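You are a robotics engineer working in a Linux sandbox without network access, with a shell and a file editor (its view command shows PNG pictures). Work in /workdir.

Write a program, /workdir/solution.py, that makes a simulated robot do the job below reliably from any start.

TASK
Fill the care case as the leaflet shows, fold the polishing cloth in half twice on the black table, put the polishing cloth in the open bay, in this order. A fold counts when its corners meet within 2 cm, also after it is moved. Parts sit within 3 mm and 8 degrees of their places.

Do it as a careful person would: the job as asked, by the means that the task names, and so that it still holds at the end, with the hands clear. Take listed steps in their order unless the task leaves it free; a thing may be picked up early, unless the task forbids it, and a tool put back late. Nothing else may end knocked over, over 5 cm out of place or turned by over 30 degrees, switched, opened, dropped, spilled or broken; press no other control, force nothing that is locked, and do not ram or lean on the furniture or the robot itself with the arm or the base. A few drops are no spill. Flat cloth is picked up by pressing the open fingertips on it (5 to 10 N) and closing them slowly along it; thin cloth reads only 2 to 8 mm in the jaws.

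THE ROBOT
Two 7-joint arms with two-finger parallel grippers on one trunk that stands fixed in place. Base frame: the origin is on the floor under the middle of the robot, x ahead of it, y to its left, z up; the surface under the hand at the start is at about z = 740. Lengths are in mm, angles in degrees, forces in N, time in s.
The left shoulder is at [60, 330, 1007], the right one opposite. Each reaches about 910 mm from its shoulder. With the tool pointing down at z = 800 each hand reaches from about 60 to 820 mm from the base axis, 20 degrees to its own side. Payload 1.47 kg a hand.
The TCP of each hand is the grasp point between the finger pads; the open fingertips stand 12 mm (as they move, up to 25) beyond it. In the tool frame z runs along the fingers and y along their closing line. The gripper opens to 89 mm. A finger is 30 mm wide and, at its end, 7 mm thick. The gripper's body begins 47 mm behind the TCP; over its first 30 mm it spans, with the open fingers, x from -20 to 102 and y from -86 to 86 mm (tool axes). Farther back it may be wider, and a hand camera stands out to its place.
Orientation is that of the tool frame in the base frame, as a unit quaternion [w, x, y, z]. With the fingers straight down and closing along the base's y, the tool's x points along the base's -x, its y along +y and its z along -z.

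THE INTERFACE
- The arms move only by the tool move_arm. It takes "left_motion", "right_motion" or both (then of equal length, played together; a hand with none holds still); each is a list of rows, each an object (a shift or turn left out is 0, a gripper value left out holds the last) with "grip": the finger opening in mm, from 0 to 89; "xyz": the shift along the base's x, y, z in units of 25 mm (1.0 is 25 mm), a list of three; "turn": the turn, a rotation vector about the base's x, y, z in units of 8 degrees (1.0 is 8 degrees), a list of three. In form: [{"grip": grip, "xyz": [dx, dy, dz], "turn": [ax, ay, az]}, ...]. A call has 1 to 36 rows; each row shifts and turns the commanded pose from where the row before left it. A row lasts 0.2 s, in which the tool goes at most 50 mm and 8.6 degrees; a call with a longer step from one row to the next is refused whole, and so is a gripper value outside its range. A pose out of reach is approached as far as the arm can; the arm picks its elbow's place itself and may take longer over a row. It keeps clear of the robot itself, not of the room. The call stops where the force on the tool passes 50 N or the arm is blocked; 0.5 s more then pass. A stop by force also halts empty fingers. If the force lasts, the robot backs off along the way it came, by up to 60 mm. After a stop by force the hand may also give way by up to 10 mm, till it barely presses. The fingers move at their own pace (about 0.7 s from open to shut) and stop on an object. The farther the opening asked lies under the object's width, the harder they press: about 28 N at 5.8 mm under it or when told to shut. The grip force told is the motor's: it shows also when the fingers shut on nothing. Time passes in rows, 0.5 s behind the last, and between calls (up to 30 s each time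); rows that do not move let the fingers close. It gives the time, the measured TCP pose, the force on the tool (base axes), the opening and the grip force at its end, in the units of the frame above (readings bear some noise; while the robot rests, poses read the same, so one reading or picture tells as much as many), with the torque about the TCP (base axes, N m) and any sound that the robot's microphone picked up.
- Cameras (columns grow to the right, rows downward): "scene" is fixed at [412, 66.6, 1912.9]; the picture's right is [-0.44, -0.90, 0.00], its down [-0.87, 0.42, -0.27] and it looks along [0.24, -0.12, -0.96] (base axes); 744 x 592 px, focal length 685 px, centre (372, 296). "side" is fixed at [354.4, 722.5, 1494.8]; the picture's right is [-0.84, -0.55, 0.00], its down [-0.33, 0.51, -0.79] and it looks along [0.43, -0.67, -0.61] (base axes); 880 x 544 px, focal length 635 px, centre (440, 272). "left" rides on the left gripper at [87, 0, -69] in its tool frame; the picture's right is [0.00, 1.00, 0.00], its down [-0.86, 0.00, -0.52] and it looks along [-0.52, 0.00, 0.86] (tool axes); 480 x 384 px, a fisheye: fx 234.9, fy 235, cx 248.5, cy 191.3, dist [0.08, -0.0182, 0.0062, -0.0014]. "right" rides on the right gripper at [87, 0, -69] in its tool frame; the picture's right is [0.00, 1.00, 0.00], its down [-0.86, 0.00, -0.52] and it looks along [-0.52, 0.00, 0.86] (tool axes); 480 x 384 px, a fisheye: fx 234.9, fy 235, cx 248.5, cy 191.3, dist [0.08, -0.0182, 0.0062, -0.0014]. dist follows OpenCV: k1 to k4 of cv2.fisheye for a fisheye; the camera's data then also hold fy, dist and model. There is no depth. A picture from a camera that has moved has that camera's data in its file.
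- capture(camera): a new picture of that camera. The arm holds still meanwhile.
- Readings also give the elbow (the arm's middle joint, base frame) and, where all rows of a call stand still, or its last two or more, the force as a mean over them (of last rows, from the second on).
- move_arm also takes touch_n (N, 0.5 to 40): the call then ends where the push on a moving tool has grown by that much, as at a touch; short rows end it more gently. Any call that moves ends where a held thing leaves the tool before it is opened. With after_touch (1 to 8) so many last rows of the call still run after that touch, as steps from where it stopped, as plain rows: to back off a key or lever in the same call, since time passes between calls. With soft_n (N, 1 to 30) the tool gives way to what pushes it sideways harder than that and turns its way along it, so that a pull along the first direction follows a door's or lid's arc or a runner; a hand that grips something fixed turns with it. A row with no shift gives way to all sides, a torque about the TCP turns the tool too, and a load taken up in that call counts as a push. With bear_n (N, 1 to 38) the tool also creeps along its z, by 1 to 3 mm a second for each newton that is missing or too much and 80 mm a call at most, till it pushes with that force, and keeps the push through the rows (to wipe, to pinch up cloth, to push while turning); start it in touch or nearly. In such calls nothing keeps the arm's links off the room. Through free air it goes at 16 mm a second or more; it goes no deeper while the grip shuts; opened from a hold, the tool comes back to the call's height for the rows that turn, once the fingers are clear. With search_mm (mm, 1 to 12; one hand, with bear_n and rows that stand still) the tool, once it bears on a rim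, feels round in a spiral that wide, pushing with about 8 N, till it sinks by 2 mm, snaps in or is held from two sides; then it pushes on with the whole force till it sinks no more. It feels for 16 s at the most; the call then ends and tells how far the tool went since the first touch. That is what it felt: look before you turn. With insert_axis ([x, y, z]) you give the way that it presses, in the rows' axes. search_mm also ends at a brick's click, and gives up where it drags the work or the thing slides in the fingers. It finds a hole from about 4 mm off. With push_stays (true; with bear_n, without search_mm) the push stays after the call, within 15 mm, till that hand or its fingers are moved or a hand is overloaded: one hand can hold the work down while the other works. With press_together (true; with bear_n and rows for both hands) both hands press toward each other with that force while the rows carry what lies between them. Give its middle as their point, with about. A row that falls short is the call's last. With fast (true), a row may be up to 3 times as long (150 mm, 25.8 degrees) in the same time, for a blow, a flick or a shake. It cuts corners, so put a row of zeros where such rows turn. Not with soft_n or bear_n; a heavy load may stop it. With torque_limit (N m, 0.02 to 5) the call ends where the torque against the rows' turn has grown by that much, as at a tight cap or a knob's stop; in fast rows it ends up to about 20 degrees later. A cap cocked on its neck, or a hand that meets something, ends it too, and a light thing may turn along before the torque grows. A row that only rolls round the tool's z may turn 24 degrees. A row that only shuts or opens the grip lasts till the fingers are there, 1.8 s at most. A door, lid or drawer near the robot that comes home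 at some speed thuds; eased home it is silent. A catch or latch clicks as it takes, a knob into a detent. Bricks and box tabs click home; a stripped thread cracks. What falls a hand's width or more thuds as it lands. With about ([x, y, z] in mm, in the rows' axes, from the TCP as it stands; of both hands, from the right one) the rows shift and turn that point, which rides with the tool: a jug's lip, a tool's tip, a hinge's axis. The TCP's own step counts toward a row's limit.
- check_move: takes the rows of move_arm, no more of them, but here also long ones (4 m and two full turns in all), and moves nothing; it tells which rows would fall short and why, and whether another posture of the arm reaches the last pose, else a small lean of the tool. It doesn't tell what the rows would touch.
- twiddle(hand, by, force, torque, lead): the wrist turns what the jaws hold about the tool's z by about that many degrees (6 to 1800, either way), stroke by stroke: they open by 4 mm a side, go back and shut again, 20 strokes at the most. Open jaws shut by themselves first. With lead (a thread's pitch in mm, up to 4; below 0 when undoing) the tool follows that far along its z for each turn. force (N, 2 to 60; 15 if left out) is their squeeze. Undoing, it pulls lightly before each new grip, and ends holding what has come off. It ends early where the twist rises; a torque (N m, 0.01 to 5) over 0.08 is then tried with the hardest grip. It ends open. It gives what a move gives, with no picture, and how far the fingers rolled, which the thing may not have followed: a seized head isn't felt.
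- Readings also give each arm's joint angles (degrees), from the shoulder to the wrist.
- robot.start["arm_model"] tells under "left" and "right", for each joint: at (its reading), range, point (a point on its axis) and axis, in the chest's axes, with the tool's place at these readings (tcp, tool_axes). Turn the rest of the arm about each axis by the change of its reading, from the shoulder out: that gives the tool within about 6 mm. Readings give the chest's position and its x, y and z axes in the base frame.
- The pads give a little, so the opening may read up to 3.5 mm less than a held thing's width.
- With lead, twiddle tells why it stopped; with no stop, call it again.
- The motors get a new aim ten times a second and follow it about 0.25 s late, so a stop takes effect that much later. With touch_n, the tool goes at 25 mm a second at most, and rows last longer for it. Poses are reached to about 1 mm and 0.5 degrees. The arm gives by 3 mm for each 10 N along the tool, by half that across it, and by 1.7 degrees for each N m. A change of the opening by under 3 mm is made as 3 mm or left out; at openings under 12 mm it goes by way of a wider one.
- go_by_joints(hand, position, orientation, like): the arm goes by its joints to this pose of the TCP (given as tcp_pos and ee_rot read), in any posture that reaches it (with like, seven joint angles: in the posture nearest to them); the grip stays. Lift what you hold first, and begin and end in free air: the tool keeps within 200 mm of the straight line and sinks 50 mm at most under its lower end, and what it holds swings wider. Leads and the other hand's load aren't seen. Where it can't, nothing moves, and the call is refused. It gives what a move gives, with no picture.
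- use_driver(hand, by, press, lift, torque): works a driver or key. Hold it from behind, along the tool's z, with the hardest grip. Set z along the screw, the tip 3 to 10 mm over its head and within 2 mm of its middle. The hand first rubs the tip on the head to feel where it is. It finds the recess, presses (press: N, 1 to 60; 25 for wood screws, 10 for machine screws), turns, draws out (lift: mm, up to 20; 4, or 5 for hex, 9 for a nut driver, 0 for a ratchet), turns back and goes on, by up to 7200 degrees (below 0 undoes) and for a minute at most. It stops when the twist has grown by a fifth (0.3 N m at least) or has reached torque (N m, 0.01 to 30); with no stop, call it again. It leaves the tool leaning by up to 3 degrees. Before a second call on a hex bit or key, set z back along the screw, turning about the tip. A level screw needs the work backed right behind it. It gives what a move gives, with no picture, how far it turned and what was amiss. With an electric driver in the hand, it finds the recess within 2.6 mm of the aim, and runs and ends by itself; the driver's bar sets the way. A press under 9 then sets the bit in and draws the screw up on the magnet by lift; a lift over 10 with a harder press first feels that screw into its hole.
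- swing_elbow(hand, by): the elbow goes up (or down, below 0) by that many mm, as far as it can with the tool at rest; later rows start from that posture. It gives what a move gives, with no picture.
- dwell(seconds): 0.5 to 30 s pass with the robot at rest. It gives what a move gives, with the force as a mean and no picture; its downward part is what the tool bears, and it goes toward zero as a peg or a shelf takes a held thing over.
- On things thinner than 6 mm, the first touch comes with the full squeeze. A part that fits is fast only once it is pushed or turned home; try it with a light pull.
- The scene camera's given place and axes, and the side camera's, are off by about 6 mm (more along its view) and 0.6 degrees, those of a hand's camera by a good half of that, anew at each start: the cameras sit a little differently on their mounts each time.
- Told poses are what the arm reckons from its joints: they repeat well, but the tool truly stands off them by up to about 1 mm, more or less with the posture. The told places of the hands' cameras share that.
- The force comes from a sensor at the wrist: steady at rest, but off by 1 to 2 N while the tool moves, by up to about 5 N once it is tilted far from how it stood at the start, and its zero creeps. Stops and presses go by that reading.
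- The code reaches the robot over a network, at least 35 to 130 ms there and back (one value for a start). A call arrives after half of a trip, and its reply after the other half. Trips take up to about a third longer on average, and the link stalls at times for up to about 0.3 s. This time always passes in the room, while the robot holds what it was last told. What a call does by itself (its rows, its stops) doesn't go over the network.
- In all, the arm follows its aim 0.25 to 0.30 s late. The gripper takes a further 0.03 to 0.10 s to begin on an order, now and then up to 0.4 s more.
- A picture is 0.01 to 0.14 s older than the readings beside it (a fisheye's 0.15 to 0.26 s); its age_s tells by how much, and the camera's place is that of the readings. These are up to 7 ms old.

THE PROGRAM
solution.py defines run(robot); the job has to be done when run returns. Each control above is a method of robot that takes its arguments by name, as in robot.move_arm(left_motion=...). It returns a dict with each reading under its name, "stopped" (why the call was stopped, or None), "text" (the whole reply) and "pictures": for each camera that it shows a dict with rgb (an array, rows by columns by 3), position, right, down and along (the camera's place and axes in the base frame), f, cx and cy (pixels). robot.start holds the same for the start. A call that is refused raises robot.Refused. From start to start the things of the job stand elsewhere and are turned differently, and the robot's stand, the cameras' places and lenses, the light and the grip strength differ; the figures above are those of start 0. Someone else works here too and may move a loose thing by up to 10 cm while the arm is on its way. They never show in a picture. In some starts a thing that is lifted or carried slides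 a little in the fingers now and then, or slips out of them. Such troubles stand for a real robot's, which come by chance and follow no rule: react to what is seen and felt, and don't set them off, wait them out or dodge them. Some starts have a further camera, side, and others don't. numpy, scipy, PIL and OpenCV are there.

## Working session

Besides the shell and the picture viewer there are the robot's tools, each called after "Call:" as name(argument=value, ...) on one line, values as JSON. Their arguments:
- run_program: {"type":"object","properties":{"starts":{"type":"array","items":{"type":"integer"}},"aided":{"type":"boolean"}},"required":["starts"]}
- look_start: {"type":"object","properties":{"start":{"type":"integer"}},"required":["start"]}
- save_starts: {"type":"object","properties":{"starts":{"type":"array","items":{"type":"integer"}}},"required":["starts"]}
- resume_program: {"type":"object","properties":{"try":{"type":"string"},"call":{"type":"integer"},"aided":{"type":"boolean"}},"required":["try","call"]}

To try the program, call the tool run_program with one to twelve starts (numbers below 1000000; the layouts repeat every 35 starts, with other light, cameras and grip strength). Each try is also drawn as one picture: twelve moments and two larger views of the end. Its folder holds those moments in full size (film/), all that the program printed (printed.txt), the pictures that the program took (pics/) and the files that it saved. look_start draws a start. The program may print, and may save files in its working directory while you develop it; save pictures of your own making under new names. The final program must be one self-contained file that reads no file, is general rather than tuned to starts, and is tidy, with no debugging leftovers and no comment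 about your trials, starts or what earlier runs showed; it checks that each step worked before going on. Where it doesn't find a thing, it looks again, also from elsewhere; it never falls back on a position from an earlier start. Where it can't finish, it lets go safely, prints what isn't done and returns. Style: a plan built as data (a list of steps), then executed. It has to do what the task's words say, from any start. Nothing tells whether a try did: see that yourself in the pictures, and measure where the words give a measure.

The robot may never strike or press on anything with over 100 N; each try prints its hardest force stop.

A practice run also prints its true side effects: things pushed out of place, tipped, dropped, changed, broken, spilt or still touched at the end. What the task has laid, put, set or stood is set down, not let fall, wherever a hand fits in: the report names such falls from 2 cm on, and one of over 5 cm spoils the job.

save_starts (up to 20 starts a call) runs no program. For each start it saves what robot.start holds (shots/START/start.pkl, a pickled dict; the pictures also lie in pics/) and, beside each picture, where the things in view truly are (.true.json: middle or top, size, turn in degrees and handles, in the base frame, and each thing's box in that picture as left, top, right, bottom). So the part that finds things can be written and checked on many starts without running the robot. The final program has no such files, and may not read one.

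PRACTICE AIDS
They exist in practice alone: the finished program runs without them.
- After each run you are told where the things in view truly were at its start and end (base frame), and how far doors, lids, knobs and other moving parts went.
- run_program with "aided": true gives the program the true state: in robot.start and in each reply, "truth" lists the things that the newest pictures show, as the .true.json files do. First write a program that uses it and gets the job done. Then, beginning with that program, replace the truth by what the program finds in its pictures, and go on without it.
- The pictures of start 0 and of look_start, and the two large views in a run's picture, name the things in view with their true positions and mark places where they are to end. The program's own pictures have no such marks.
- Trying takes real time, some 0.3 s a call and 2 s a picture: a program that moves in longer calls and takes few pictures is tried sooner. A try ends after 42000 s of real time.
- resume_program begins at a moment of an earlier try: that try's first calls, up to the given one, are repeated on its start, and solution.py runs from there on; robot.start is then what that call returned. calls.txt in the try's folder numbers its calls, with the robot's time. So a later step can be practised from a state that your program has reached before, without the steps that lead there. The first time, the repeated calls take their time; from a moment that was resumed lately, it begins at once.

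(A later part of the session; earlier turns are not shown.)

```bash
cd /workdir; cat src/f_cloth.py
```

```text
# ---------------------------------------------------------------- the cloth

CLOTH = np.array([294.5, 315.0])
CLOTH_Z = TABLE_Z + 1.0
CORNER_GAP, CORNER_FORCE, CORNER_DEPTH, CORNER_MARGIN = 48.0, 7.0, 38.0, 17.0
HANG_Z = 1050.0
FINGER_END = 7.0
FOLD_LEAN = 22.0
FOLD_GAPS = [lambda depth: 0.247 * depth, lambda depth: 86.0]
FOLD_FORCES = [10.0, 11.0]
SWEEP2 = False
PRESS1 = False
SCOOP_LEAN, SCOOP_PUSH = 32.0, 22.0


class Sheet:
    """The cloth's outline in one picture, and its four outermost points from the near left one clockwise."""

    def __init__(self, view, outline):
        self.view, self.outline = view, outline
        box = box_around(outline)[0]
        self.frame = Frame(box.xy, wrap(box.yaw, 90.0))
        self.tips = outline[np.argmax(self.frame.to_local(outline) @ [[-1, 1, 1, -1], [1, 1, -1, -1]], 0)]
        self.sides = np.linalg.norm(self.tips - np.roll(self.tips, -1, 0), axis=1)
        self.cover = area(outline) / CLOTH.prod()
        moments = cv2.moments(outline.astype(np.float32))
        self.centre = np.array([moments["m10"], moments["m01"]]) / moments["m00"]

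    def misfit(self, sizes):
        """How far the sides and diagonals are from those of the best fitting one of these rectangles."""
        diagonals = np.linalg.norm(self.tips[:2] - self.tips[2:], axis=1)
        return min(max(np.abs(self.sides - np.tile(size, 2)).max(), 0.7 * np.abs(diagonals - norm(size)).max())
                   for size in sizes)


@dataclass(frozen=True)
class Hold:
    """A way to pinch a corner, the hand's bearing once the cloth hangs, and the way (along x) in which it is laid."""
    pose: Pose
    yaw: float
    way: float
    cost: float


class Cloth:
    """Spreads, folds and stows the cloth."""

    def __init__(self, bench):
        self.bench, self.body = bench, bench.body
        self.sheet = None
        self.expected = None
        self.doubtful = []
        self.smoothings = []

    @cached_property
    def middle(self):
        """The middle of a free patch of table, left of the case, on which both hands can work the cloth."""
        room = self.bench.room
        first = np.array([room.near + 180.0, max(self.bench.things["case"][:, 1].max() + 235.0, 20.0)])
        places = first + np.array(list(itertools.product(range(0, 80, 10), range(0, 320, 10))))
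        patch = Grid([10.0, 0.0], np.array([190.0, 215.0]), 10.0).xy.reshape(-1, 2)
        intrusion = np.maximum(-room.off_leaflet(at(places[:, None] + patch, TABLE_Z)).min(1), 0.0)
        return places[np.argmin(6.0 * intrusion + 0.3 * np.abs(places - [440.0, 0.0]).sum(1))]

    @property
    def narrow_middle(self):
        """The halved cloth needs less room, and lies more nearly between the arms."""
        return self.middle - [0.0, min(self.middle[1], 55.0)]

    @property
    def bay(self):
        case = self.bench.room.case
        return Frame(case.to_room([0.0, BAY_Y]), case.yaw)

    # -- looking

    def survey(self, distance=470.0, level=TABLE_Z + 3.0):
        """Look at the whole cloth with the right hand's camera."""
        body, room = self.body, self.bench.room
        for attempt in range(4):
            if self.expected is None:
                outline, _ = find_cloth(self.bench.overlook(), room, cell=2.0)
                self.expected = self.middle if outline is None else box_around(outline)[0].xy
            body.park(["left"])
            view = body.look_from("right", body.viewpoint("right", at(self.expected, level), distance + 40.0 * attempt))
            outline, whole = find_cloth(view, room, level)
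            self.expected = None if outline is None else box_around(outline)[0].xy
            if whole:
                self.sheet = Sheet(view, outline)
                return self.sheet
        raise Trouble("the cloth is not wholly in view")

    def lies_flat(self):
        return self.survey().misfit([CLOTH, CLOTH[::-1]]) < (4.0 if self.smoothings else 8.0)

    def lies_halved(self):
        return self.survey(420.0, TABLE_Z + 5.0).misfit([CLOTH / [2, 1] - 3.0, CLOTH[::-1] / [2, 1] - 3.0]) < 12.0

    def lies_lengthwise(self):
        return self.survey(420.0, TABLE_Z + 5.0).misfit([CLOTH / [1, 2] - 3.0, CLOTH[::-1] / [1, 2] - 3.0]) < 13.0

    def lies_quartered(self):
        return self.survey(300.0, TABLE_Z + 8.0).misfit([CLOTH / 2 - 3.0, CLOTH[::-1] / 2 - 3.0]) < 15.0

    def lies_in_bay(self):
        return self.bay.outside(self.survey(300.0, FLOOR_Z + 8.0).outline, CASE_HALF[0] - CASE_WALL).max() < 4.0

    # -- handling

    def rub(self, gap, stages, force):
        """Bear on the cloth while the hands go through stages, each an opening and the poses at its end."""
        poses, grips = {h: [self.body.aim[h]] for h in stages[0][1]}, [gap]
        for end_gap, ends in stages:
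            begins, begin_gap = {h: p[-1] for h, p in poses.items()}, grips[-1]
            count = max(abs(end_gap - begin_gap) / 7.7, *(max(norm(p.pos[:2] - begins[h].pos[:2]) / 10.0,
                                                              abs(p.yaw - begins[h].yaw) / 5.0) for h, p in ends.items()))
            for share in np.linspace(0.0, 1.0, int(np.clip(np.ceil(count), 2, 28 // len(stages))) + 1)[1:]:
                grips.append(begin_gap + share * (end_gap - begin_gap))
                for hand, end in ends.items():
                    poses[hand].append(begins[hand].toward(end.at_height(begins[hand].pos[2]), share))
        self.body.press({h: [p.raised(tip_length(g)) for p, g in zip(way + way[-1:] * 2, grips + grips[-1:] * 2)]
                         for h, way in poses.items()}, grips + grips[-1:] * 2, force)

    def pinch(self, poses, gap, force):
        """Press the open fingertips on the cloth, close them along it and lift a little."""
        body = self.body
        self.bench.approach(poses, gap, self.travel_height(poses))
        self.rub(gap, [(0.0, poses)], force)
        body.move({h: Pose.by_tip(p.tip(gap), p.yaw, p.lean).raised(20.0) for h, p in poses.items()}, speed=60.0, rest=2)
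        if not all(self.holds(h) for h in poses):
            raise Trouble("the fingers closed without the cloth")

    def travel_height(self, poses):
        from_afar = any(norm(self.body.aim[h].pos[:2] - p.pos[:2]) > 100.0 for h, p in poses.items())
        return CLEAR_Z if from_afar else TABLE_Z + 60.0

    def holds(self, hand):
        return 0.7 < self.body.gap(hand) < 22.0

    def carry(self, ways, speed, **options):
        """Take the fingertips along ways, each a list of places with the hand's bearing there."""
        return self.body.move({h: [self.body.reaching(h, tip, yaw) for tip, yaw in way] for h, way in ways.items()},
                              speed=speed, **options)

    def carry_both(self, stations, y, yaws, speed, leans=None, **options):
        """Take both hands side by side through stations, each an x, a height and a spacing."""
        return self.body.move({h: [self.body.reaching(h, [x, y + SIDE[h] * spacing / 2, z], yaws[h],
                                                      lean=leans[h] if leans else np.zeros(2))
                                   for x, z, spacing in stations] for h in HANDS}, speed=speed, **options)

    def let_go(self):
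        """Lay down what is held of the cloth on the free patch, and lift the hands off it."""
        body = self.body
        self.expected, self.smoothings = None, []
        tips = {h: body.aim[h].tip() for h in HANDS if self.holds(h)}
        try:
            if any(tip[2] > TABLE_Z + 45.0 for tip in tips.values()):
                here, there = np.mean(list(tips.values()), 0)[:2], self.middle + [60.0, 0.0]
                way = [(here, 950.0), (there - [130.0, 0.0], 950.0), (there, TABLE_Z + 20.0)]
                self.carry({h: [(at(tip[:2] + xy - here, z), body.aim[h].yaw) for xy, z in way] for h, tip in tips.items()}, 160.0)
        finally:
            if tips:
                body.set_grip(list(tips), [45.0])
        body.rise(HANDS, CLEAR_Z)

    # -- spreading it

    def open_out(self):
        """One round toward a flat cloth: smooth it if little is amiss, else hang it by two corners and lay it anew."""
        if self.smoothings and self.sheet.cover > 0.86:
            self.smooth(self.smoothings.pop(0))
            return
        self.smoothings = []
        if self.bench.room.case.outside(self.sheet.centre, CASE_HALF) < 0.0:
            self.fetch()
            return
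        holds, foreseen = self.choose_holds()
        if "right" not in holds:
            self.body.park(["right"])
        self.doubtful += [hold.pose.tip()[:2] for hold in holds.values()]
        self.pinch({h: hold.pose for h, hold in holds.items()}, CORNER_GAP, CORNER_FORCE)
        if foreseen:
            self.draw_aside(holds["left"])
            holds = self.take_second(holds["left"], foreseen)
        spacing = self.hang(holds)
        if spacing is None:
            self.trail(holds["left"])
            holds = self.take_second(holds["left"], None)
            spacing = self.hang(holds)
        if spacing is not None:
            self.lay(holds, spacing)
            return
        if "right" in holds:
            self.trail(holds["left"])
        self.set_down(["left"], heading(90.0))

    def fetch(self):
        """Take the cloth out of the case and back to the free patch."""
        yaws = [(0, self.bay.yaw + turn) for turn in range(0, 360, 90)]
        spots = (at(xy, FLOOR_Z + 1.0) for xy in np.linspace(self.sheet.centre, self.bay.xy, 4))
        pose = next((p for spot in spots for p in self.bench.stances("right", spot, yaws, CORNER_GAP)), None)
        if pose is None:
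            raise Trouble("the hand does not fit into the bay")
        self.pinch({"right": pose}, CORNER_GAP, CORNER_FORCE)
        self.carry({"right": [(at(pose.tip(), 1080.0), pose.yaw), (at(self.middle - [30.0, 110.0], 1080.0), pose.yaw),
                              (at(self.middle + [-30.0, 50.0], TABLE_Z + 25.0), pose.yaw)]}, 200.0)
        self.set_down(["right"], heading(90.0))

    def corner_holds(self, hand, corner, way):
        """The ways to pinch a corner of a cloth that is to be laid this way, the best first.

        A ridge along the hem between the hands lets the cloth hang widest and is easily spread again.
        """
        hem, side = (heading(bearing(-corner.out) + SIDE[hand] * way * turn) for turn in (45.0, -45.0))
        turn = wrap(-SIDE[hand] * 90.0 - bearing(hem))
        out = self.body.outward(hand, self.middle + [0.0, SIDE[hand] * 130.0])
        for cost, closing, inset in ((0.0, side, CORNER_DEPTH * side + CORNER_MARGIN * hem),
                                     (0.5, hem, CORNER_DEPTH * hem + CORNER_MARGIN * side), (0.6, corner.out, -46.0 * corner.out)):
            yaws = sorted((wrap(bearing(closing) + turn + quarter) for quarter in (90.0, -90.0)), key=lambda yaw: -SIDE[hand] * yaw)
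            for yaw in yaws:
                pose = next(self.bench.stances(hand, at(corner.xy + inset, CLOTH_Z), [(0, yaw - turn)], CORNER_GAP, 21), None)
                if pose and abs(pose.yaw + turn - out) < ROLL_RANGE:
                    yield Hold(pose, pose.yaw + turn, way, cost)

    def worth(self, corner):
        """A corner that was just held is often bunched, and one on a fold is none of the cloth's own."""
        return (corner.score + 0.02) * (0.35 if any(norm(corner.xy - xy) < 65.0 for xy in self.doubtful) else 1.0)

    def kinship(self, first, second, way):
        """How likely two corners share a hem that runs clockwise (way 1) or counterclockwise from the first."""
        distance, girth = norm(first.xy - second.xy), len(evenly(self.sheet.outline))
        around = way * (first.along - second.along) % girth
        if not 60.0 < distance < CLOTH.max() + 12.0 or around > 0.55 * girth:
            return 0.0
        return 1.5 if CLOTH.min() - 25.0 < distance and around < CLOTH.max() + 20.0 else 1.0 if around < CLOTH.max() + 30.0 else 0.4

    def hanging_poses(self, holds, spacing):
        x, y = self.middle
        return {h: self.body.reaching(h, [x - 90.0 * hold.way, y + SIDE[h] * spacing / 2, HANG_Z + 10.0], hold.yaw)
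                for h, hold in holds.items()}

    def go_together(self, holds):
        """Whether the hands keep clear of each other from these holds up to where the cloth hangs."""
        ends = self.hanging_poses(holds, 240.0)
        return all(self.body.apart({h: holds[h].pose.toward(ends[h], share) for h in HANDS}, CORNER_GAP * (share == 0.0))
                   for share in np.linspace(0.0, 1.0, 5))

    def choose_holds(self):
        """Holds for both hands; or one for the left hand, with the corner that the right one is to take after it."""
        corners = sorted(cloth_corners(self.sheet.view, self.sheet.outline), key=self.worth, reverse=True)[:5]
        choices = []
        for first, way in itertools.product(corners, (1.0, -1.0)):
            lefts = list(self.corner_holds("left", first, way))
            single = {"left": lefts[0]} if lefts else None
            ease = (1.0 - 0.3 * lefts[0].cost) * (1.0 + 0.1 * way) if lefts else 0.0
            choices += [(0.2 * ease * self.worth(first), single, None)] * len(lefts[:1])
            for second in corners if lefts else ():
                value = self.worth(first) * self.worth(second) * self.kinship(first, second, way)
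                if value < 0.03 or unit(second.xy - first.xy)[1] > 0.6:
                    continue
                choices.append((0.6 * value * ease * (1.0 + 0.1 * first.score), single, second))
                for pair in itertools.product(lefts, self.corner_holds("right", second, way)):
                    if self.go_together(dict(zip(HANDS, pair))):
                        choices.append((value * np.prod([1.0 - 0.6 * hold.cost + 0.05 * way for hold in pair]),
                                        dict(zip(HANDS, pair)), None))
        if not choices:
            raise Trouble("no corner of the cloth is within reach")
        return max(choices, key=lambda choice: choice[0])[1:]

    def draw_aside(self, hold):
        """Draw the left hand's corner out to the left, which pulls its neighbours out of the heap."""
        here = self.body.aim["left"]
        end = np.array([self.middle[0] + 50.0 * hold.way, max(here.pos[1] + 30.0, self.sheet.centre[1] + 130.0)])
        self.carry({"left": [(here.tip() + [0.0, 0.0, 30.0], here.yaw), (at(end, TABLE_Z + 80.0), hold.yaw)]}, 200.0)
        self.expected = end - [40.0 * hold.way, 150.0]

    def trail(self, hold):
        """Let the cloth hang free from the left hand's corner, then lay it out in a train behind it."""
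        x, y = self.middle
        here = self.body.aim["left"]
        out = self.body.outward("left", [x, y + 100.0])
        yaw = float(np.clip(hold.yaw + 45.0 * hold.way, out - 125.0, out + 125.0))
        self.body.park(["right"])
        self.carry({"left": [(at(here.tip(), max(here.tip()[2], 910.0)), here.yaw), ([x, y - 60.0, 1160.0], yaw),
                             ([x, y - 120.0, 1150.0], yaw), ([x, y - 40.0, 1060.0], yaw),
< truncated lines 288-292 >
...ith one corner in the left hand, look for a neighbouring one and pinch it with the right hand."""
        body = self.body
        held = body.aim["left"].tip()
        target = np.array([self.expected[0], min(self.expected[1], held[1] - 170.0)])
        view = body.look_from("right", body.viewpoint("right", at(target, TABLE_Z), 380.0))
        outline, _ = find_cloth(view, self.bench.room)
        if outline is None or not self.holds("left"):
            raise Trouble("the cloth left the fingers")
        self.sheet = Sheet(view, outline)
        choices = []
        for corner in cloth_corners(view, outline):
            if corner.score > 0.12 and 130.0 < norm(at(corner.xy, TABLE_Z) - held) < CLOTH.max():
                way = 1.0 if across(held[:2] - corner.xy) @ (self.sheet.centre - corner.xy) > 0.0 else -1.0
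                value = (self.worth(corner) * (1.0 if way == first.way else 0.7)
                         * (1.5 if foreseen and norm(corner.xy - foreseen.xy) < 40.0 else 1.0))
                choices += [(value * (1.0 - 0.3 * hold.cost), hold) for hold in self.corner_holds("right", corner, way)
                            if body.apart({"left": body.aim["left"], "right": hold.pose}, CORNER_GAP)]
        if not choices:
            return {"left": first}
        second = max(choices, key=lambda choice: choice[0])[1]
        self.pinch({"right": second.pose}, CORNER_GAP, CORNER_FORCE)
        yaw = np.clip(first.yaw + 45.0 * (first.way - second.way), -135.0, 120.0)
        return {"left": replace(first, yaw=float(yaw), way=second.way), "right": second}

    def hang(self, holds):
        """Hang the cloth taut between the hands and return their spacing; let go of a corner that shares no hem."""
        body = self.body
        if "right" not in holds:
            return None
        spacing = float(np.clip(norm(body.aim["left"].tip() - body.aim["right"].tip()) - 5.0, 160.0, 240.0))
        while spacing < 250.0 and not body.apart(self.hanging_poses(holds, spacing), 5.0):
            spacing += 10.0
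        poses = self.hanging_poses(holds, spacing)
        body.move({h: [body.lifted(h, body.aim[h], 70.0), poses[h]] for h in HANDS})
        taut = body.move(self.hanging_poses(holds, CLOTH.max() + 5.0), speed=25.0, touch_n=2.0)
        if not self.holds("left"):
            raise Trouble("a corner left the fingers")
        if taut and self.holds("right"):
            return norm(body.aim["left"].tip() - body.aim["right"].tip()) - 4.0
        body.move(poses)
        body.set_grip("right", [50.0])
        return None

    def lay(self, holds, spacing):
        """Lay the hanging cloth by drawing it along the table, its face still up."""
        x, y = self.middle
        way = holds["left"].way
        start, end = (x - 225.0, x + 85.0) if way > 0 else (x + 185.0, self.bench.room.near + 90.0)
        slope = [(start, HANG_Z), (start + way * 25.0, 995.0), (end - way * 75.0, 805.0), (end, TABLE_Z + 26.0),
                 (end - way * 28.0, TABLE_Z + 9.0)]
        self.carry_both([(s, z, spacing) for s, z in slope], y, {h: holds[h].yaw for h in HANDS}, 200.0)
        self.set_down(HANDS, np.array([way, 0.0]))
        self.smoothings = [way, -way, way]

    def set_down(self, hands, way):
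        """Spread the pinched ridges under light pressure, then draw the cloth on a little, which takes the slack out."""
        body = self.body
        self.doubtful = [body.aim[h].tip()[:2] + 30.0 * way for h in hands]
        body.move({h: body.lifted(h, body.aim[h], TABLE_Z + 6.0 - body.aim[h].tip()[2]) for h in hands}, speed=80.0)
        closings = {h: heading(body.aim[h].yaw + 90.0) for h in hands}
        spread = {h: body.aim[h].shifted(at(c * (c @ way) * CORNER_GAP / 2, 0.0)) for h, c in closings.items()}
        drawn = {h: p.shifted(at(28.0 * way + [0.0, SIDE[h] * 5.0], 0.0)) for h, p in spread.items()}
        stages = [poses for poses in (spread, drawn) if all(body.spans(h, p, -4.0) for h, p in poses.items())]
        self.rub(0.0, [(CORNER_GAP, poses) for poses in stages or [{h: body.aim[h] for h in hands}]], 4.0)
        body.rise(hands, TABLE_Z + 80.0)
        self.expected = self.middle

    def smooth(self, way):
        """Press on the two far or the two near corners and draw them outward, which takes the slack out."""
        tips = self.sheet.tips
        ends, backs = (tips[[1, 2]], tips[[0, 3]]) if way > 0 else (tips[[0, 3]], tips[[1, 2]])
        length = min(28.0, ends[:, 0].min() - self.bench.room.near - 8.0)
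        poses, pulled = {}, {}
        for hand, tip, other, back in zip(HANDS, ends, ends[::-1], backs):
            spot = at(tip + 20.0 * unit(self.sheet.centre - tip), CLOTH_Z)
            pull = at(length * unit(unit(tip - back) + 0.35 * unit(tip - other)), 0.0)
            pulled[hand] = self.body.reaching(hand, spot + pull + [0.0, 0.0, 25.0], SIDE[hand] * 60.0).raised(-25.0)
            poses[hand] = pulled[hand].shifted(-pull)
        if length > 8.0 and min(self.bench.clearance(p, 0.0) for p in pulled.values()) > 3.0:
            self.bench.approach(poses, 0.0)
            self.rub(0.0, [(0.0, pulled)], 3.0)
            self.body.rise(HANDS, TABLE_Z + 60.0)

    # -- folding it

    def fold(self, second):
        """Pinch the cloth's cross line at both ends, lift it so that the halves hang together, and lay it down."""
        body = self.body
        tips, depth = self.sheet.tips, self.sheet.sides[[0, 2]].mean()
        depth = CLOTH[np.argmin(np.abs(CLOTH - depth - 2.0))]
        line = tips[:2].mean(0) - tips[2:].mean(0)
        spacing, gap = max(norm(line) - 32.0, 120.0), FOLD_GAPS[second](depth)
        options = [self.bench.stances(h, at(tips.mean(0) + SIDE[h] * unit(line) * spacing / 2, CLOTH_Z),
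                                      [(0, bearing(line)), (0, bearing(-line))], gap) for h in HANDS]
        pairs = sorted(itertools.product(*(itertools.islice(o, 20) for o in options)),
                       key=lambda pair: sum(norm(p.lean) ** 2 for p in pair))
        poses = next((dict(zip(HANDS, p)) for p in pairs if body.apart(dict(zip(HANDS, p)), gap)), None)
        if poses is None:
            raise Trouble("the hands do not fit at the cloth's cross line")
        self.smoothings = []
        self.pinch(poses, gap, FOLD_FORCES[second])
        x, y = self.narrow_middle if second else self.middle
        leg, end = depth / 2 - max(gap / 2 - 8.0, 15.0), x - 70.0
        yaws = {h: poses[h].yaw + 90.0 - bearing(line) for h in HANDS}
        leans = {h: poses[h].lean + [FOLD_LEAN, 0.0] for h in HANDS}

        def follow(stations, **options):
            self.carry_both([(end + s, TABLE_Z + z, spacing) for s, z in stations], y, yaws, 120.0, leans, **options)

        body.move({h: body.lifted(h, body.aim[h], leg + 5.0) for h in HANDS}, speed=120.0)
        follow([(215.0, leg + 25.0)], rest=2)
        follow([(200.0, leg + 2.0), (155.0, leg - 12.0), (110.0, leg - 42.0), (60.0, leg - 85.0), (15.0, 14.0), (0.0, 12.0)])
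        body.set_grip(HANDS, [26.0])
        if second and not SWEEP2:
            follow([(-18.0, 56.0), (-25.0, 80.0)])
        else:
            follow([(-18.0, 20.0), (-48.0, 22.0), (-55.0, 80.0)])
        if PRESS1 and not second:
            poses = {h: Pose.by_tip([end - 20.0, y + SIDE[h] * 88.0, CLOTH_Z], 0.0, gap=76.0) for h in HANDS}
            self.bench.approach(poses, 76.0, TABLE_Z + 70.0)
            self.rub(76.0, [(76.0, poses)], 3.0)
            body.rise(HANDS, TABLE_Z + 60.0)
        self.expected = np.array([end + 45.0, y])
        self.doubtful = [[end - 20.0, y + side * spacing / 2] for side in (1.0, -1.0)] + [[end + 110.0, y - spacing / 2]] * second

    def slide(self, start, end):
        """Press the right hand's open fingertips on the cloth and slide it on the table."""
        self.bench.approach({"right": start}, OPEN)
        self.rub(OPEN, [(OPEN, {"right": end})], 4.0)
        self.body.rise(["right"], TABLE_Z + 60.0)
        self.expected = end.tip(OPEN)[:2]

    def turn(self):
        """Turn the halved cloth on the table, its folded edge to the right."""
        sheet = self.sheet
        lengthwise = sheet.sides[0] > sheet.sides[1]
        turn = 90.0 * (not lengthwise) - sheet.frame.yaw
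        turn += np.clip(turn, -7.0, 7.0) * (not lengthwise)
        start = next(self.bench.stances("right", at(sheet.tips.mean(0), CLOTH_Z), [(0, 97.0 - turn)], OPEN), None)
        end = next(self.bench.stances("right", at(self.narrow_middle, CLOTH_Z), [(0, 97.0)], OPEN), None)
        if start is None or end is None:
            raise Trouble("the halved cloth is out of reach")
        self.slide(start, end)
        self.doubtful = [self.narrow_middle + [s, -70.0] for s in (140.0, -140.0)]

    # -- stowing it

    def scoop(self, edge=False):
        """Run one finger along the table under the folded edge, then close the other one down on it."""
        body, tips = self.body, self.sheet.tips
        forward = unit(tips[[1, 2]].mean(0) - tips[[0, 3]].mean(0))
        spine = tips[[0, 3]].mean(0)
        yaw, lean = bearing(forward) + 90.0, np.radians(SCOOP_LEAN)
        closing = at(np.cos(lean) * forward, np.sin(lean))

        def pose(under, height, gap):
            lower = at(spine + under * forward, TABLE_Z + FINGER_END * np.sin(lean) + 0.3 + height)
            return Pose.by_tip(lower + closing * gap / 2, yaw, SCOOP_LEAN * forward, gap)

        if edge:
            over = self.bench.room.near - spine[0]
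            way = [(over - 30.0, -32.0, OPEN), (over - 18.0, -32.0, OPEN), (over - 6.0, -32.0, OPEN), (over - 6.0, -24.0, 81.0),
                   (over - 6.0, -16.0, 73.0), (over - 6.0, -8.0, 65.0), (over - 6.0, 0.0, 57.0)]
            push = over - 2.0
        else:
            push = SCOOP_PUSH
            way = [(-10.0, 4.0, 56.0)] + [(under, 0.0, 56.0) for under in np.linspace(-10.0, push, 5)]
        self.bench.approach({"right": pose(*way[0]).raised(-4.0)}, way[0][2])
        body.work({"right": [pose(*w) for w in way]}, [w[2] for w in way])
        self.watch()
        way = [(push, 0.0, gap) for gap in np.linspace(50.0, 15.0, 6)] + [(push - 1.0, 2.0, 7.0), (push - 2.0, 4.0, 0.0), (push - 2.0, 4.0, 0.0)]
        body.work({"right": [pose(*w) for w in way]}, [w[2] for w in way])
        self.watch()
        body.move({"right": pose(push - 2.0, 30.0, 0.0)}, speed=60.0, rest=2)
        if not self.holds("right"):
            raise Trouble("the fingers closed without the cloth")

    def watch(self):
        pass

    def bay_landing(self, yaw_near):
        """The way in which the cloth is drawn into the bay, and the hand's pose at its end; the fingers trail."""
        body, options = self.body, []
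        for turn, quarter, lean in itertools.product((0.0, 90.0, 180.0), (90.0, -90.0), range(-15, 26, 5)):
            way = heading(self.bay.yaw + turn)
            tip = at(self.bay.xy + 48.0 * way, FLOOR_Z + 12.0)
            out = body.outward("right", tip)
            yaw = out + wrap(bearing(way) + quarter - out)
            pose = body.reaching("right", tip + [0.0, 0.0, 30.0], yaw, lean=-lean * way).raised(-30.0)
            if (abs(yaw - out) < ROLL_RANGE and pose.lean @ heading(out) < 26.0 and body.spans("right", pose)
                    and min(self.bench.clearance(pose.shifted(at(s * way, z)), 26.0) for s, z in ((0.0, 0.0), (20.0, 8.0), (-110.0, 10.0))) > 3.0):
                options.append((abs(pose.lean @ way + 22.0) + abs(pose.lean @ across(way)) + abs(yaw - yaw_near) / 40.0, way, pose))
        if not options:
            raise Trouble("the hand does not fit into the bay")
        return min(options, key=lambda option: option[0])[1:]

    def stow(self, edge=False):
        """Take the folded cloth by its fold, draw it over the case's wall into the bay and leave it there."""
        body = self.body
        way, leave = self.bay_landing(90.0)
        self.scoop(edge)
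        here = body.aim["right"]

        def pose(along, z):
            return body.lifted("right", leave.shifted(at(along * way, 0.0)), z - leave.tip()[2])

        body.move({"right": body.lifted("right", here.shifted([70.0, 0.0, 0.0]), 135.0)}, speed=120.0, rest=2)
        self.watch()
        high = RIM_Z + 160.0
        body.move({"right": [body.lifted("right", body.aim["right"], high - body.aim["right"].tip()[2]), pose(-200.0, high)]}, speed=160.0)
        body.move({"right": [pose(-190.0, RIM_Z + 100.0), pose(-150.0, RIM_Z + 35.0), pose(-105.0, RIM_Z - 5.0),
                             pose(-60.0, FLOOR_Z + 14.0), leave]}, speed=100.0)
        if not self.holds("right"):
            raise Trouble("the cloth left the fingers")
        body.set_grip("right", [26.0])
        body.move({"right": [pose(20.0, FLOOR_Z + 22.0), pose(24.0, FLOOR_Z + 60.0), pose(24.0, CLEAR_Z)]}, speed=120.0)
        self.expected = self.bay.xy

    def stow_ridge(self):
        """Pinch the folded cloth near its fold, draw it over the case's wall into the bay and spread it there."""
        body, tips = self.body, self.sheet.tips
        forward = unit(tips[[0, 3]].mean(0) - tips[[1, 2]].mean(0))
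        depth = CLOTH[np.argmax(np.abs(CLOTH / 2 - self.sheet.sides[[1, 3]].mean()))] / 2
        gap, from_end = 86.0, 5.0 * depth / 8
        spot = tips[[1, 2]].mean(0) + from_end * forward
        options = []
        for side in (90.0, -90.0):
            take = next(self.bench.stances("right", at(spot, CLOTH_Z), [(0, bearing(forward) + side)], gap), None)
            for turn in (0.0, 90.0, 180.0) if take else ():
                way = heading(self.bay.yaw + turn)
                leave = next(self.bench.stances("right", at(self.bay.xy + (from_end - depth / 2 + 8.0) * way, FLOOR_Z + 1.0),
                                                [(0, bearing(way) + side)], gap), None)
                if leave:
                    options.append((norm(leave.lean) + norm(take.lean) + abs(leave.yaw - take.yaw) / 60.0, take, leave, way))
        if not options:
            raise Trouble("the hand does not fit into the bay")
        _, take, leave, way = min(options, key=lambda option: option[0])
        self.pinch({"right": take}, gap, 12.0)
        self.watch()
        ridge = leave.tip(gap)[:2] - way * (gap / 2 - 7.0)
        slope = [(-140.0, 900.0), (-125.0, RIM_Z + 26.0), (-45.0, RIM_Z + 14.0), (22.0, FLOOR_Z + 30.0)]
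        self.carry({"right": [(at(take.tip(gap), 900.0), take.yaw), (at(ridge + slope[0][0] * way, 900.0), leave.yaw)]}, 160.0)
        down = Pose.by_tip(at(ridge, leave.tip(gap)[2] + 11.0), leave.yaw, leave.lean)
        body.move({"right": [body.reaching("right", at(ridge + s * way, z), leave.yaw) for s, z in slope[1:]] + [down]},
                  speed=100.0)
        if not self.holds("right"):
            raise Trouble("the cloth left the fingers")
        self.rub(14.0, [(gap, {"right": leave})], 8.0)
        body.rise(["right"], CLEAR_Z)
        self.expected = self.bay.xy
```

```bash
cd /workdir; sed -n 286,294p src/f_cloth.py; cat src/d_bench.py src/g_plan.py exp/lib.py exp/e10.py exp/v20.py
```

```text
        self.carry({"left": [(at(here.tip(), max(here.tip()[2], 910.0)), here.yaw), ([x, y - 60.0, 1160.0], yaw),
                             ([x, y - 120.0, 1150.0], yaw), ([x, y - 40.0, 1060.0], yaw),
                             ([x, y + 190.0, 810.0], yaw), ([x, y + 290.0, TABLE_Z + 25.0], yaw)]}, 220.0)
        self.expected, self.doubtful = np.array([x, y + 50.0]), []

    def take_second(self, first, foreseen):
        """With one corner in the left hand, look for a neighbouring one and pinch it with the right hand."""
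        body = self.body
        held = body.aim["left"].tip()


# ---------------------------------------------------------------- the work place

INSERT_MIDDLE = np.array([0.0, 100.0, INSERT_Z])
CLEAR_Z = 865.0


def rim_points(case):
    """Points along the upper edges of the case's walls and of the divider."""
    edges = [np.linspace([-CASE_HALF[0], y], [CASE_HALF[0], y], 50) for y in DIVIDER_Y + np.array([-0.5, 0.5]) * CASE_WALL]
    for half in (CASE_HALF, CASE_HALF - CASE_WALL):
        corners = half * [[1, 1], [-1, 1], [-1, -1], [1, -1], [1, 1]]
        edges += [np.linspace(a, b, 70) for a, b in itertools.pairwise(corners)]
    return case.to_room(at(np.concatenate(edges), RIM_Z))


def heap_points(outline):
    """Points over a heap of cloth with this outline, which rises toward its middle."""
    if outline is None:
        return np.zeros((0, 3))
    grid = Grid(box_around(outline)[0].xy, 320.0, 10.0)
    inside = cv2.fillPoly(np.zeros(grid.shape, np.uint8), [np.round(grid.pixel(outline)).astype(np.int32)], 1)
    depth = cv2.distanceTransform(inside, cv2.DIST_L2, 3) * grid.cell
    return at(grid.xy, TABLE_Z + np.minimum(1.3 * depth, 58.0))[inside > 0]


class Bench:
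    """The robot at the table: what it knows of the room, and ways for the hands that keep clear of it."""

    def __init__(self, robot):
        self.body = Body(robot)
        self.room = None
        self.things = {}
        self.seated = []
        self.scene_error = np.zeros(3)

    @property
    def missing(self):
        return [part for part in PARTS if part not in self.seated]

    def overlook(self):
        self.body.park()
        view = self.body.look("scene")
        view.pos -= self.scene_error
        return view

    def find_case(self):
        """Find the case, and with it how the right hand's camera truly sits on its mount."""
        body = self.body
        view = self.overlook()
        room = find_room(view)
        room.case = rough = find_case(view, room)
        if rough is None:
            raise Trouble("the case is not in view")
        body.mount["right"] = np.zeros(6)
        target = rough.to_room(INSERT_MIDDLE)
        views = [body.look_from("right", body.viewpoint("right", target, 270.0))]
        near = slide_to_insert(views[0], rough)
        target = near.to_room(INSERT_MIDDLE)
        for turn, distance in ((100.0, 240.0), (0.0, 215.0), (-100.0, 240.0)):
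            views.append(body.look_from("right", body.viewpoint("right", target, distance,
                                                                body.outward("right", target) + turn)))
        case, mount, seen = fit_case(views, near, self.missing, calibrate=True)
        if seen < 0.35:
            raise Trouble("the case's edges do not fit its pictures")
        shift = case.xy - rough.xy
        room.near += shift[0]
        room.leaflet = room.leaflet and Frame(room.leaflet.xy + shift, room.leaflet.yaw)
        self.scene_error -= at(shift, 0.0)
        body.mount["right"], self.room = mount, room
        self.note_case(case)

    def note_case(self, case):
        self.room.case, self.things["case"] = case, rim_points(case)
        for part in self.seated:
            self.things[part] = part.seated(case).to_room(part.skin)

    def follow_case(self, view, least_shift=0.0):
        """Fit the case in a picture of the right hand's; false if it is no longer about where it was."""
        before = self.room.case
        case, _, seen = fit_case([view], before, self.missing)
        if seen > 0.25 and norm(case.to_room(INSERT_MIDDLE) - before.to_room(INSERT_MIDDLE)) >= least_shift:
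            self.note_case(case)
        return seen > 0.25

    def check_case(self):
        """Look at the case with the empty right hand, as it slides easily."""
        pose = self.body.viewpoint("right", self.room.case.to_room(INSERT_MIDDLE), 240.0)
        self.fly("right", pose, OPEN, rest=1)
        if not self.follow_case(self.body.look("right")):
            self.find_case()

    def clearance(self, pose, gap, but=()):
        """How near a hand at this pose comes to the leaflet or to any thing on the table."""
        points = np.concatenate([p for name, p in self.things.items() if name not in but])
        return min(hand_clearance(pose, gap, points), self.room.off_leaflet(hand_points(pose, gap)).min() - 15.0)

    def stances(self, hand, tip, yaws, gap, most_lean=30):
        """The poses that set both fingertips down about a place, the least awkward first.

        The hand leans only about its closing line, so that both fingers stay equally low.
        """
        out = self.body.outward(hand, tip)
        choices = sorted((rank * 4.0 + abs(lean) + abs(wrap(yaw - out)) / 40.0, out + wrap(yaw - out), lean)
                         for rank, yaw in yaws for lean in range(-most_lean, most_lean + 1, 3))
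        for _, yaw, lean in choices:
            pose = Pose.by_tip(tip, yaw, lean * heading(yaw), gap).raised(15.0 * np.sin(np.radians(abs(lean))))
            if (self.body.reaches(hand, pose) and self.body.spans(hand, pose.raised(25.0))
                    and self.clearance(pose, gap) > 3.0):
                yield pose

    def is_clear(self, way, gap):
        return all(self.clearance(a.toward(b, share), gap) > 8.0 for a, b in itertools.pairwise(way)
                   for share in np.linspace(0.05, 0.95, 16))

    def fly(self, hand, pose, gap, rest=0):
        """Take an empty hand to a pose above the things; by way of a safe height unless it is close by."""
        body = self.body
        here = body.aim[hand]
        way = [pose]
        if norm(here.pos[:2] - pose.pos[:2]) > 60.0 or not self.is_clear([here, pose], OPEN):
            start, end = (body.lifted(hand, p, max(CLEAR_Z - p.tip()[2], 0.0)) for p in (here, pose))
            ways = [[start, start.toward(end, 0.5).shifted([-bow, 0.0, 0.0]), end] for bow in (0.0, 70.0, 140.0)]
            way = next((w for w in ways if self.is_clear(w, OPEN)), ways[0]) + way
        body.move({hand: way}, grip=gap, rest=rest)

    def approach(self, poses, gap, height=CLEAR_Z):
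        """Bring the hands over these poses at a safe height, then straight down to just above them."""
        body = self.body
        body.rise(poses, height)
        body.move({h: [body.lifted(h, p, height - p.tip()[2]), p.raised(25.0)] for h, p in poses.items()}, grip=gap)
        body.move({h: p.raised(4.0) for h, p in poses.items()}, speed=80.0)
        for hand, pose in poses.items():
            body.trim(hand, pose.raised(4.0), 1.5)


# ---------------------------------------------------------------- the plan

@dataclass(frozen=True)
class Step:
    """Work is done until the check holds, so many times at most. Failing that, the plan goes back to an earlier step."""
    name: str
    work: callable
    check: callable
    tries: int
    let_go: callable
    back_to: str = None


def make_plan(robot):
    bench = Bench(robot)
    kit, cloth = Kit(bench), Cloth(bench)
    return bench, [
        Step("find the case", bench.find_case, lambda: bench.room is not None, 3, kit.let_go),
        Step("find the parts", kit.take_stock, lambda: bool(kit.places), 2, kit.let_go),
        *(Step(f"seat the {part.name}", partial(kit.advance, part), partial(kit.is_seated, part), 12, kit.let_go)
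          for part in PARTS)]


def attempt(action, step):
    """The action's result; after a trouble the hands let go, and the result is false."""
    try:
        return action()
    except Trouble as trouble:
        print(f"{step.name}: {trouble}")
    for _ in range(2):
        try:
            step.let_go()
            break
        except Trouble as trouble:
            print(f"{step.name}, letting go: {trouble}")
    return False


def carry_out(step):
    for _ in range(step.tries):
        if attempt(step.check, step):
            return True
        attempt(step.work, step)
    return attempt(step.check, step)


def execute(plan, returns=3):
    """Carry out the steps in their order. Returns those that are not done."""
    names, i = [step.name for step in plan], 0
    while i < len(plan):
        if carry_out(plan[i]):
            i += 1
        elif plan[i].back_to and returns:
            i, returns = names.index(plan[i].back_to), returns - 1
        else:
            break
    return names[i:]


def run(robot):
    bench, plan = make_plan(robot)
    left_over = execute(plan)
    bench.body.park()
    print("Not done: " + "; ".join(left_over) if left_over else "All done.")

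import time, sys, os, pickle, traceback, json
LOG=open('log.txt','w'); T0=time.time()
START=int(os.getcwd().split('start')[-1].split('_')[0]) if 'start' in os.getcwd() else 0
def log(*a): print(*a,file=LOG,flush=True)
def r0(a,n=0): return np.round(np.asarray(a,float),n).astype(int if n==0 else float).tolist()
_Body=Body
class Body(_Body):
    k=0
    def T(s,name): return [t for t in s.truth if t['name']==name][0]
    def __init__(s,robot):
        if 'arm_model' not in robot.start:
            robot.start['arm_model']={h:{'point':[np.array([60.,SIDE[h]*330,0])]} for h in HANDS}
        super().__init__(robot); s.truth=robot.start.get('truth',[]); s.verbose=True
    def note(s,r):
        if 'truth' in r: s.truth=list({t['name']:t for t in s.truth+r['truth']}.values())
    def corners(s): return np.array(s.T('polishing cloth')['own_corners'])
    def cl(s):
        try: t=s.T('polishing cloth'); return f"{r0(t['own_corners'])} {t['lies_open']}"
        except Exception: return ''
    def send(s,rows,**kw):
        st=super().send(rows,**kw); n=s.now; s.note(n)
        extra=[l for l in n['text'].split('\n') if not l.startswith(('left_','right_','time','chest')) and 'allow a turn' not in l]
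        who=[f.name for f in traceback.extract_stack()[:-1] if f.name not in('move','set_grip','_play','<genexpr>','g','press','rub','carry_both')][-1]
        log(f"  [{n['time']:.1f} r{time.time()-T0:.0f}] {who}",*[f"{h[0]} {r0(n[h+'_tcp_pos'],1)} y{s.measured(h).yaw:.0f} l{norm(s.measured(h).lean):.0f} F{n[h+'_force']} g{n[h+'_finger_gap']} J{r0(n[h+'_joint angles'])}".replace(', ',',') for h in rows],' '.join(extra)[:170],s.cl() if s.verbose else '')
        return st
    def look(s,camera,tag=''):
        r=s.robot.capture(camera=camera); s.note(r); s.k+=1
        p=r['pictures'][camera]
        tag=tag or [f.name for f in traceback.extract_stack()[:-1] if f.name not in('look_from','g')][-1]
        os.makedirs('obs',exist_ok=True)
        pickle.dump(dict(pic={k:v for k,v in p.items() if k!='rgb'},file=sorted(f for f in os.listdir('pics') if f.endswith(camera+'.png'))[-1],cam=camera,tag=tag,truth=s.truth,now={k:v for k,v in s.now.items() if k not in('pictures','truth','text','arm_model')},mount=s.mount.get(camera)),open(f'obs/{s.k:03d}.pkl','wb'))
        log(f'  pic {s.k} {camera} {tag}')
        v=View(p)
        return v.remounted(s.mount[camera]) if camera in HANDS else v
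def yaw_for(B,h,xy,close_dir,prefer=None):
    if prefer is None: prefer=B.outward(h,xy)
    return prefer+wrap(bearing(close_dir)+90-prefer,180)
def home(h): return Pose(np.array([400.,SIDE[h]*450,960.]),SIDE[h]*20)
SIZES={'groove wash bottle':(34,98),'stylus drops vial':(22,60),'bubble level':(42,32),'singles adapter':(38,38),'tip putty pot':(28,40),'groove brush':(26,38)}
def clear_parts(B,ylim=400):
    tb=B.T('black table')['top']; h='left'; lim=ylim
    spots=[np.array([tb[0]-325+k*70,tb[1]+y]) for y in (600,520) for k in range(4)]
    for n,(d,ht) in list(SIZES.items())*2:
        try: t=B.T(n)
        except IndexError: continue
        if t['centre'][1]>lim or t['centre'][2]<740: continue
        if t.get('tilt',0)>20: ht=30
        yaw=yaw_for(B,h,t['centre'],across(heading(t['yaw']))) if 'brush' in n else B.outward(h,t['centre'])
        g=B.reaching(h,at(t['centre'],740+max(ht-45,8)),yaw,d)
        try:
            B.move({h:[B.reaching(h,g.tip()+[0,0,110],yaw),g]},speed=240,grip=d+25); B.set_grip(h,[d-6])
            free=[p for p in spots if all(norm(p-u['centre'][:2])>62 for u in B.truth if u['name'] in SIZES)]
            q=replace(g,pos=at(free[0],g.pos[2]+2))
            B.move({h:[B.reaching(h,g.tip()+[0,0,110],yaw),q.at_height(880),q]},speed=240)
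        except Trouble as e: log('clear',n,e)
        B.set_grip(h,[d+20]); B.move({h:B.reaching(h,at(B.aim[h].pos,880),B.aim[h].yaw)},speed=240); B.look('scene','cleared')
TN=['groove wash bottle','stylus drops vial','bubble level','singles adapter','tip putty pot','groove brush']
def wrapm(cls,name,after):
    f=getattr(cls,name)
    def g(s,*a,**k):
        r=f(s,*a,**k); after(s,r,*a); return r
    g.__name__=name; setattr(cls,name,g)
_print=print
def log(*a): _print(*a,file=LOG,flush=True)
def print(*a): log('SAYS',*a)
_run=globals().get('run')
def run(robot):
    try: experiment(Body(robot)) if 'experiment' in globals() else _run(robot)
    except Exception: log('ERROR',traceback.format_exc()); _print('ERROR')
def spread_(B):
    c=B.corners(); return r0([norm(c[i]-c[j]) for i,j in ((0,1),(1,2),(2,3),(3,0),(0,2),(1,3))])
def which(B,xy):
    if xy is None: return None
    d=np.linalg.norm(B.corners()[:,:2]-xy[:2],axis=1); return f"c{d.argmin()}/{d.min():.0f}"
def hs(B,holds): return [f"{h[0]}:{which(B,x.pose.tip())} cost{x.cost} way{x.way:.0f} y{x.pose.yaw:.0f}>{x.yaw:.0f} l{norm(x.pose.lean):.0f}" for h,x in holds.items()]
def state(B):
    t=B.T('polishing cloth'); return f"true {spread_(B)} open {t['lies_open']} top {t['top_z']} t{B.now['time']:.0f} r{time.time()-T0:.0f}"
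wrapm(Cloth,'choose_holds',lambda s,r:log('CHOSE',hs(s.body,r[0]),r[1] and which(s.body,r[1].xy)))
wrapm(Cloth,'take_second',lambda s,r,*a:log('SECOND',hs(s.body,r)))
wrapm(Cloth,'pinch',lambda s,r,p,*a:log('PINCH',r0(a,1),[s.body.gap(h) for h in p]))
wrapm(Cloth,'hang',lambda s,r,t:len(t)>1 and log('HANG',r and round(r),[s.body.gap(h) for h in HANDS]))
wrapm(Cloth,'smooth',lambda s,r,t:log('SMOOTH',t))
wrapm(Cloth,'trail',lambda s,r,t:log('TRAIL'))
wrapm(Cloth,'scoop',lambda s,r,*a:log('SCOOP',a,s.body.gap('right')))
wrapm(Cloth,'survey',lambda s,r,*a:log('SEEN',r0(r.sides),round(r.cover,2),state(s.body)))
_corners=cloth_corners
def cloth_corners(view,outline):
    cs=_corners(view,outline); T=BB.corners()[:,:2]
    log('  CORNERS',[f"{which(BB,c.xy)}/s{c.score:.2f}" for c in cs[:5]])
    if not AIDED: return cs
    return [replace(c,score=max(c.score,.5)) if np.linalg.norm(T-c.xy,axis=1).min()<10 else replace(c,score=.3*c.score) for c in cs]
def attempt(C,f,*a):
    if time.time()-T0>LIMIT: raise TimeoutError
    try: f(*a); return True
    except Trouble as e:
        log('TROUBLE',f.__name__,e)
        try: C.let_go()
        except Trouble as e: log('TROUBLE2',e)
        return False
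def profile(C,tag):
    B=C.body; c=np.array(B.T('polishing cloth')['centre'])
    pose=Pose(np.array([c[0]-35,c[1]+190,806.]),90.,np.array([0.,-42.]))
    try:
        B.move({'left':[pose.at_height(900),pose]},grip=OPEN,rest=2); B.look('left',tag)
    except Trouble as e: log('PROFILE',e)
def away(C):
    B=C.body; B.move({'left':B.aim['left'].shifted([0,60,110])})
def rel(B,tag):
    c=B.corners(); log(tag,'rel',r0(c-c.mean(0)),'max',max(spread_(B)))
def pairs(B):
    c=B.corners(); k=np.argsort([norm(c[0]-c[j]) for j in range(4)]); o=[]
    for a,b in (k[:2],k[2:]):
        a,b=(a,b) if c[a][2]>c[b][2] else (b,a); o.append((int(c[a][1]),r0(c[a]-c[b])))
    log('PAIRS top-bottom',sorted(o))
def experiment(B):
    global BB,AIDED,SWEEP2,PRESS1,FOLD_LEAN,SCOOP_LEAN,SCOOP_PUSH,CORNER_GAP
    BB=B; V=VARS[START]; AIDED=V['aided']; log('VAR',V)
    W=Bench(B.robot); W.body=B; W.find_case(); W.room.near=B.T('black table')['top'][0]-355
    B.park(); B.look('scene'); B.verbose=False; clear_parts(B,Cloth(W).middle[1]+380); B.verbose=True
    C=Cloth(W); log('MIDDLE',r0(C.middle),W.room.near,r0(C.bay.xy),r0(C.bay.yaw))
    def watch():
        if abs(B.aim['left'].lean[1])>30: B.look('left','watch')
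    C.watch=watch
    G={'1':lambda d:44.,'4':lambda d:.247*d,'4+':lambda d:d/4+6}
    try:
        for cycle in range(4):
            FOLD_GAPS[:]=[G[V['g1']],lambda d:V['g2']]; PRESS1=V['press']; FOLD_LEAN=V['lean']; SWEEP2=V['stow'] in('ridge','edge'); SCOOP_LEAN=V.get('sl',32.)
            for i in range(14):
                try:
                    if C.lies_flat(): break
                except Trouble as e: log('TROUBLE survey',e); C.let_go(); continue
                attempt(C,C.open_out)
            else: log('NOT FLAT'); return
            log('FLAT after',i,state(B))
            if not attempt(C,C.fold,False): continue
            log('HALVED',C.lies_halved(),state(B)); pairs(B); profile(C,'halved'); away(C)
            if sorted(spread_(B))[1]>25: continue
            attempt(C,C.turn); log('TURNED',C.lies_lengthwise(),round(C.sheet.frame.yaw)); pairs(B)
            if not attempt(C,C.fold,True): continue
            log('QUARTERED',C.lies_quartered(),state(B)); rel(B,'Q')
            if V['stow']=='edge':
                mid=C.sheet.tips.mean(0); depth=mid[0]-C.sheet.tips[[0,3],0].mean()
                st=lambda xy,yaw:next(W.stances('right',at(xy,CLOTH_Z),[(0,yaw)],OPEN))
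                attempt(C,C.slide,st(mid,C.sheet.frame.yaw),st([W.room.near-24+depth,mid[1]],0.))
                C.sheet.tips=Frame(np.array([W.room.near-24+depth,mid[1]]),0.).to_room(Frame(mid,C.sheet.frame.yaw).to_local(C.sheet.tips)); B.look('scene','slid'); rel(B,'SLID')
            profile(C,'quartered')
            if V['stow']=='ridge': ok=attempt(C,C.stow_ridge)
            else: ok=attempt(C,C.stow,V['stow']=='edge')
            away(C)
            if not ok and C.lies_quartered(): rel(B,'Q2'); ok=attempt(C,C.stow_ridge)
            log('INBAY',C.lies_in_bay(),state(B)); rel(B,'B')
    except TimeoutError: log('TIME')
LIMIT=3900
_V=[(1,1,'4',86,0,22,'scoop',32),(4,0,'1',86,0,22,'scoop',22),(5,1,'4+',86,1,22,'scoop',40),(7,1,'1',78,1,22,'edge',35),
    (6,0,'4',78,1,22,'ridge',0),(8,0,'4+',86,0,15,'edge',35),(12,1,'4',86,1,28,'scoop',32),(20,1,'1',86,1,15,'ridge',0),
    (13,0,'4+',78,0,28,'scoop',32),(16,1,'4+',86,0,22,'ridge',0),(17,0,'4',86,1,22,'scoop',40),(0,1,'4',86,0,22,'edge',42)]
VARS={v[0]:dict(zip(('aided','g1','g2','press','lean','stow','sl'),v[1:])) for v in _V}
```

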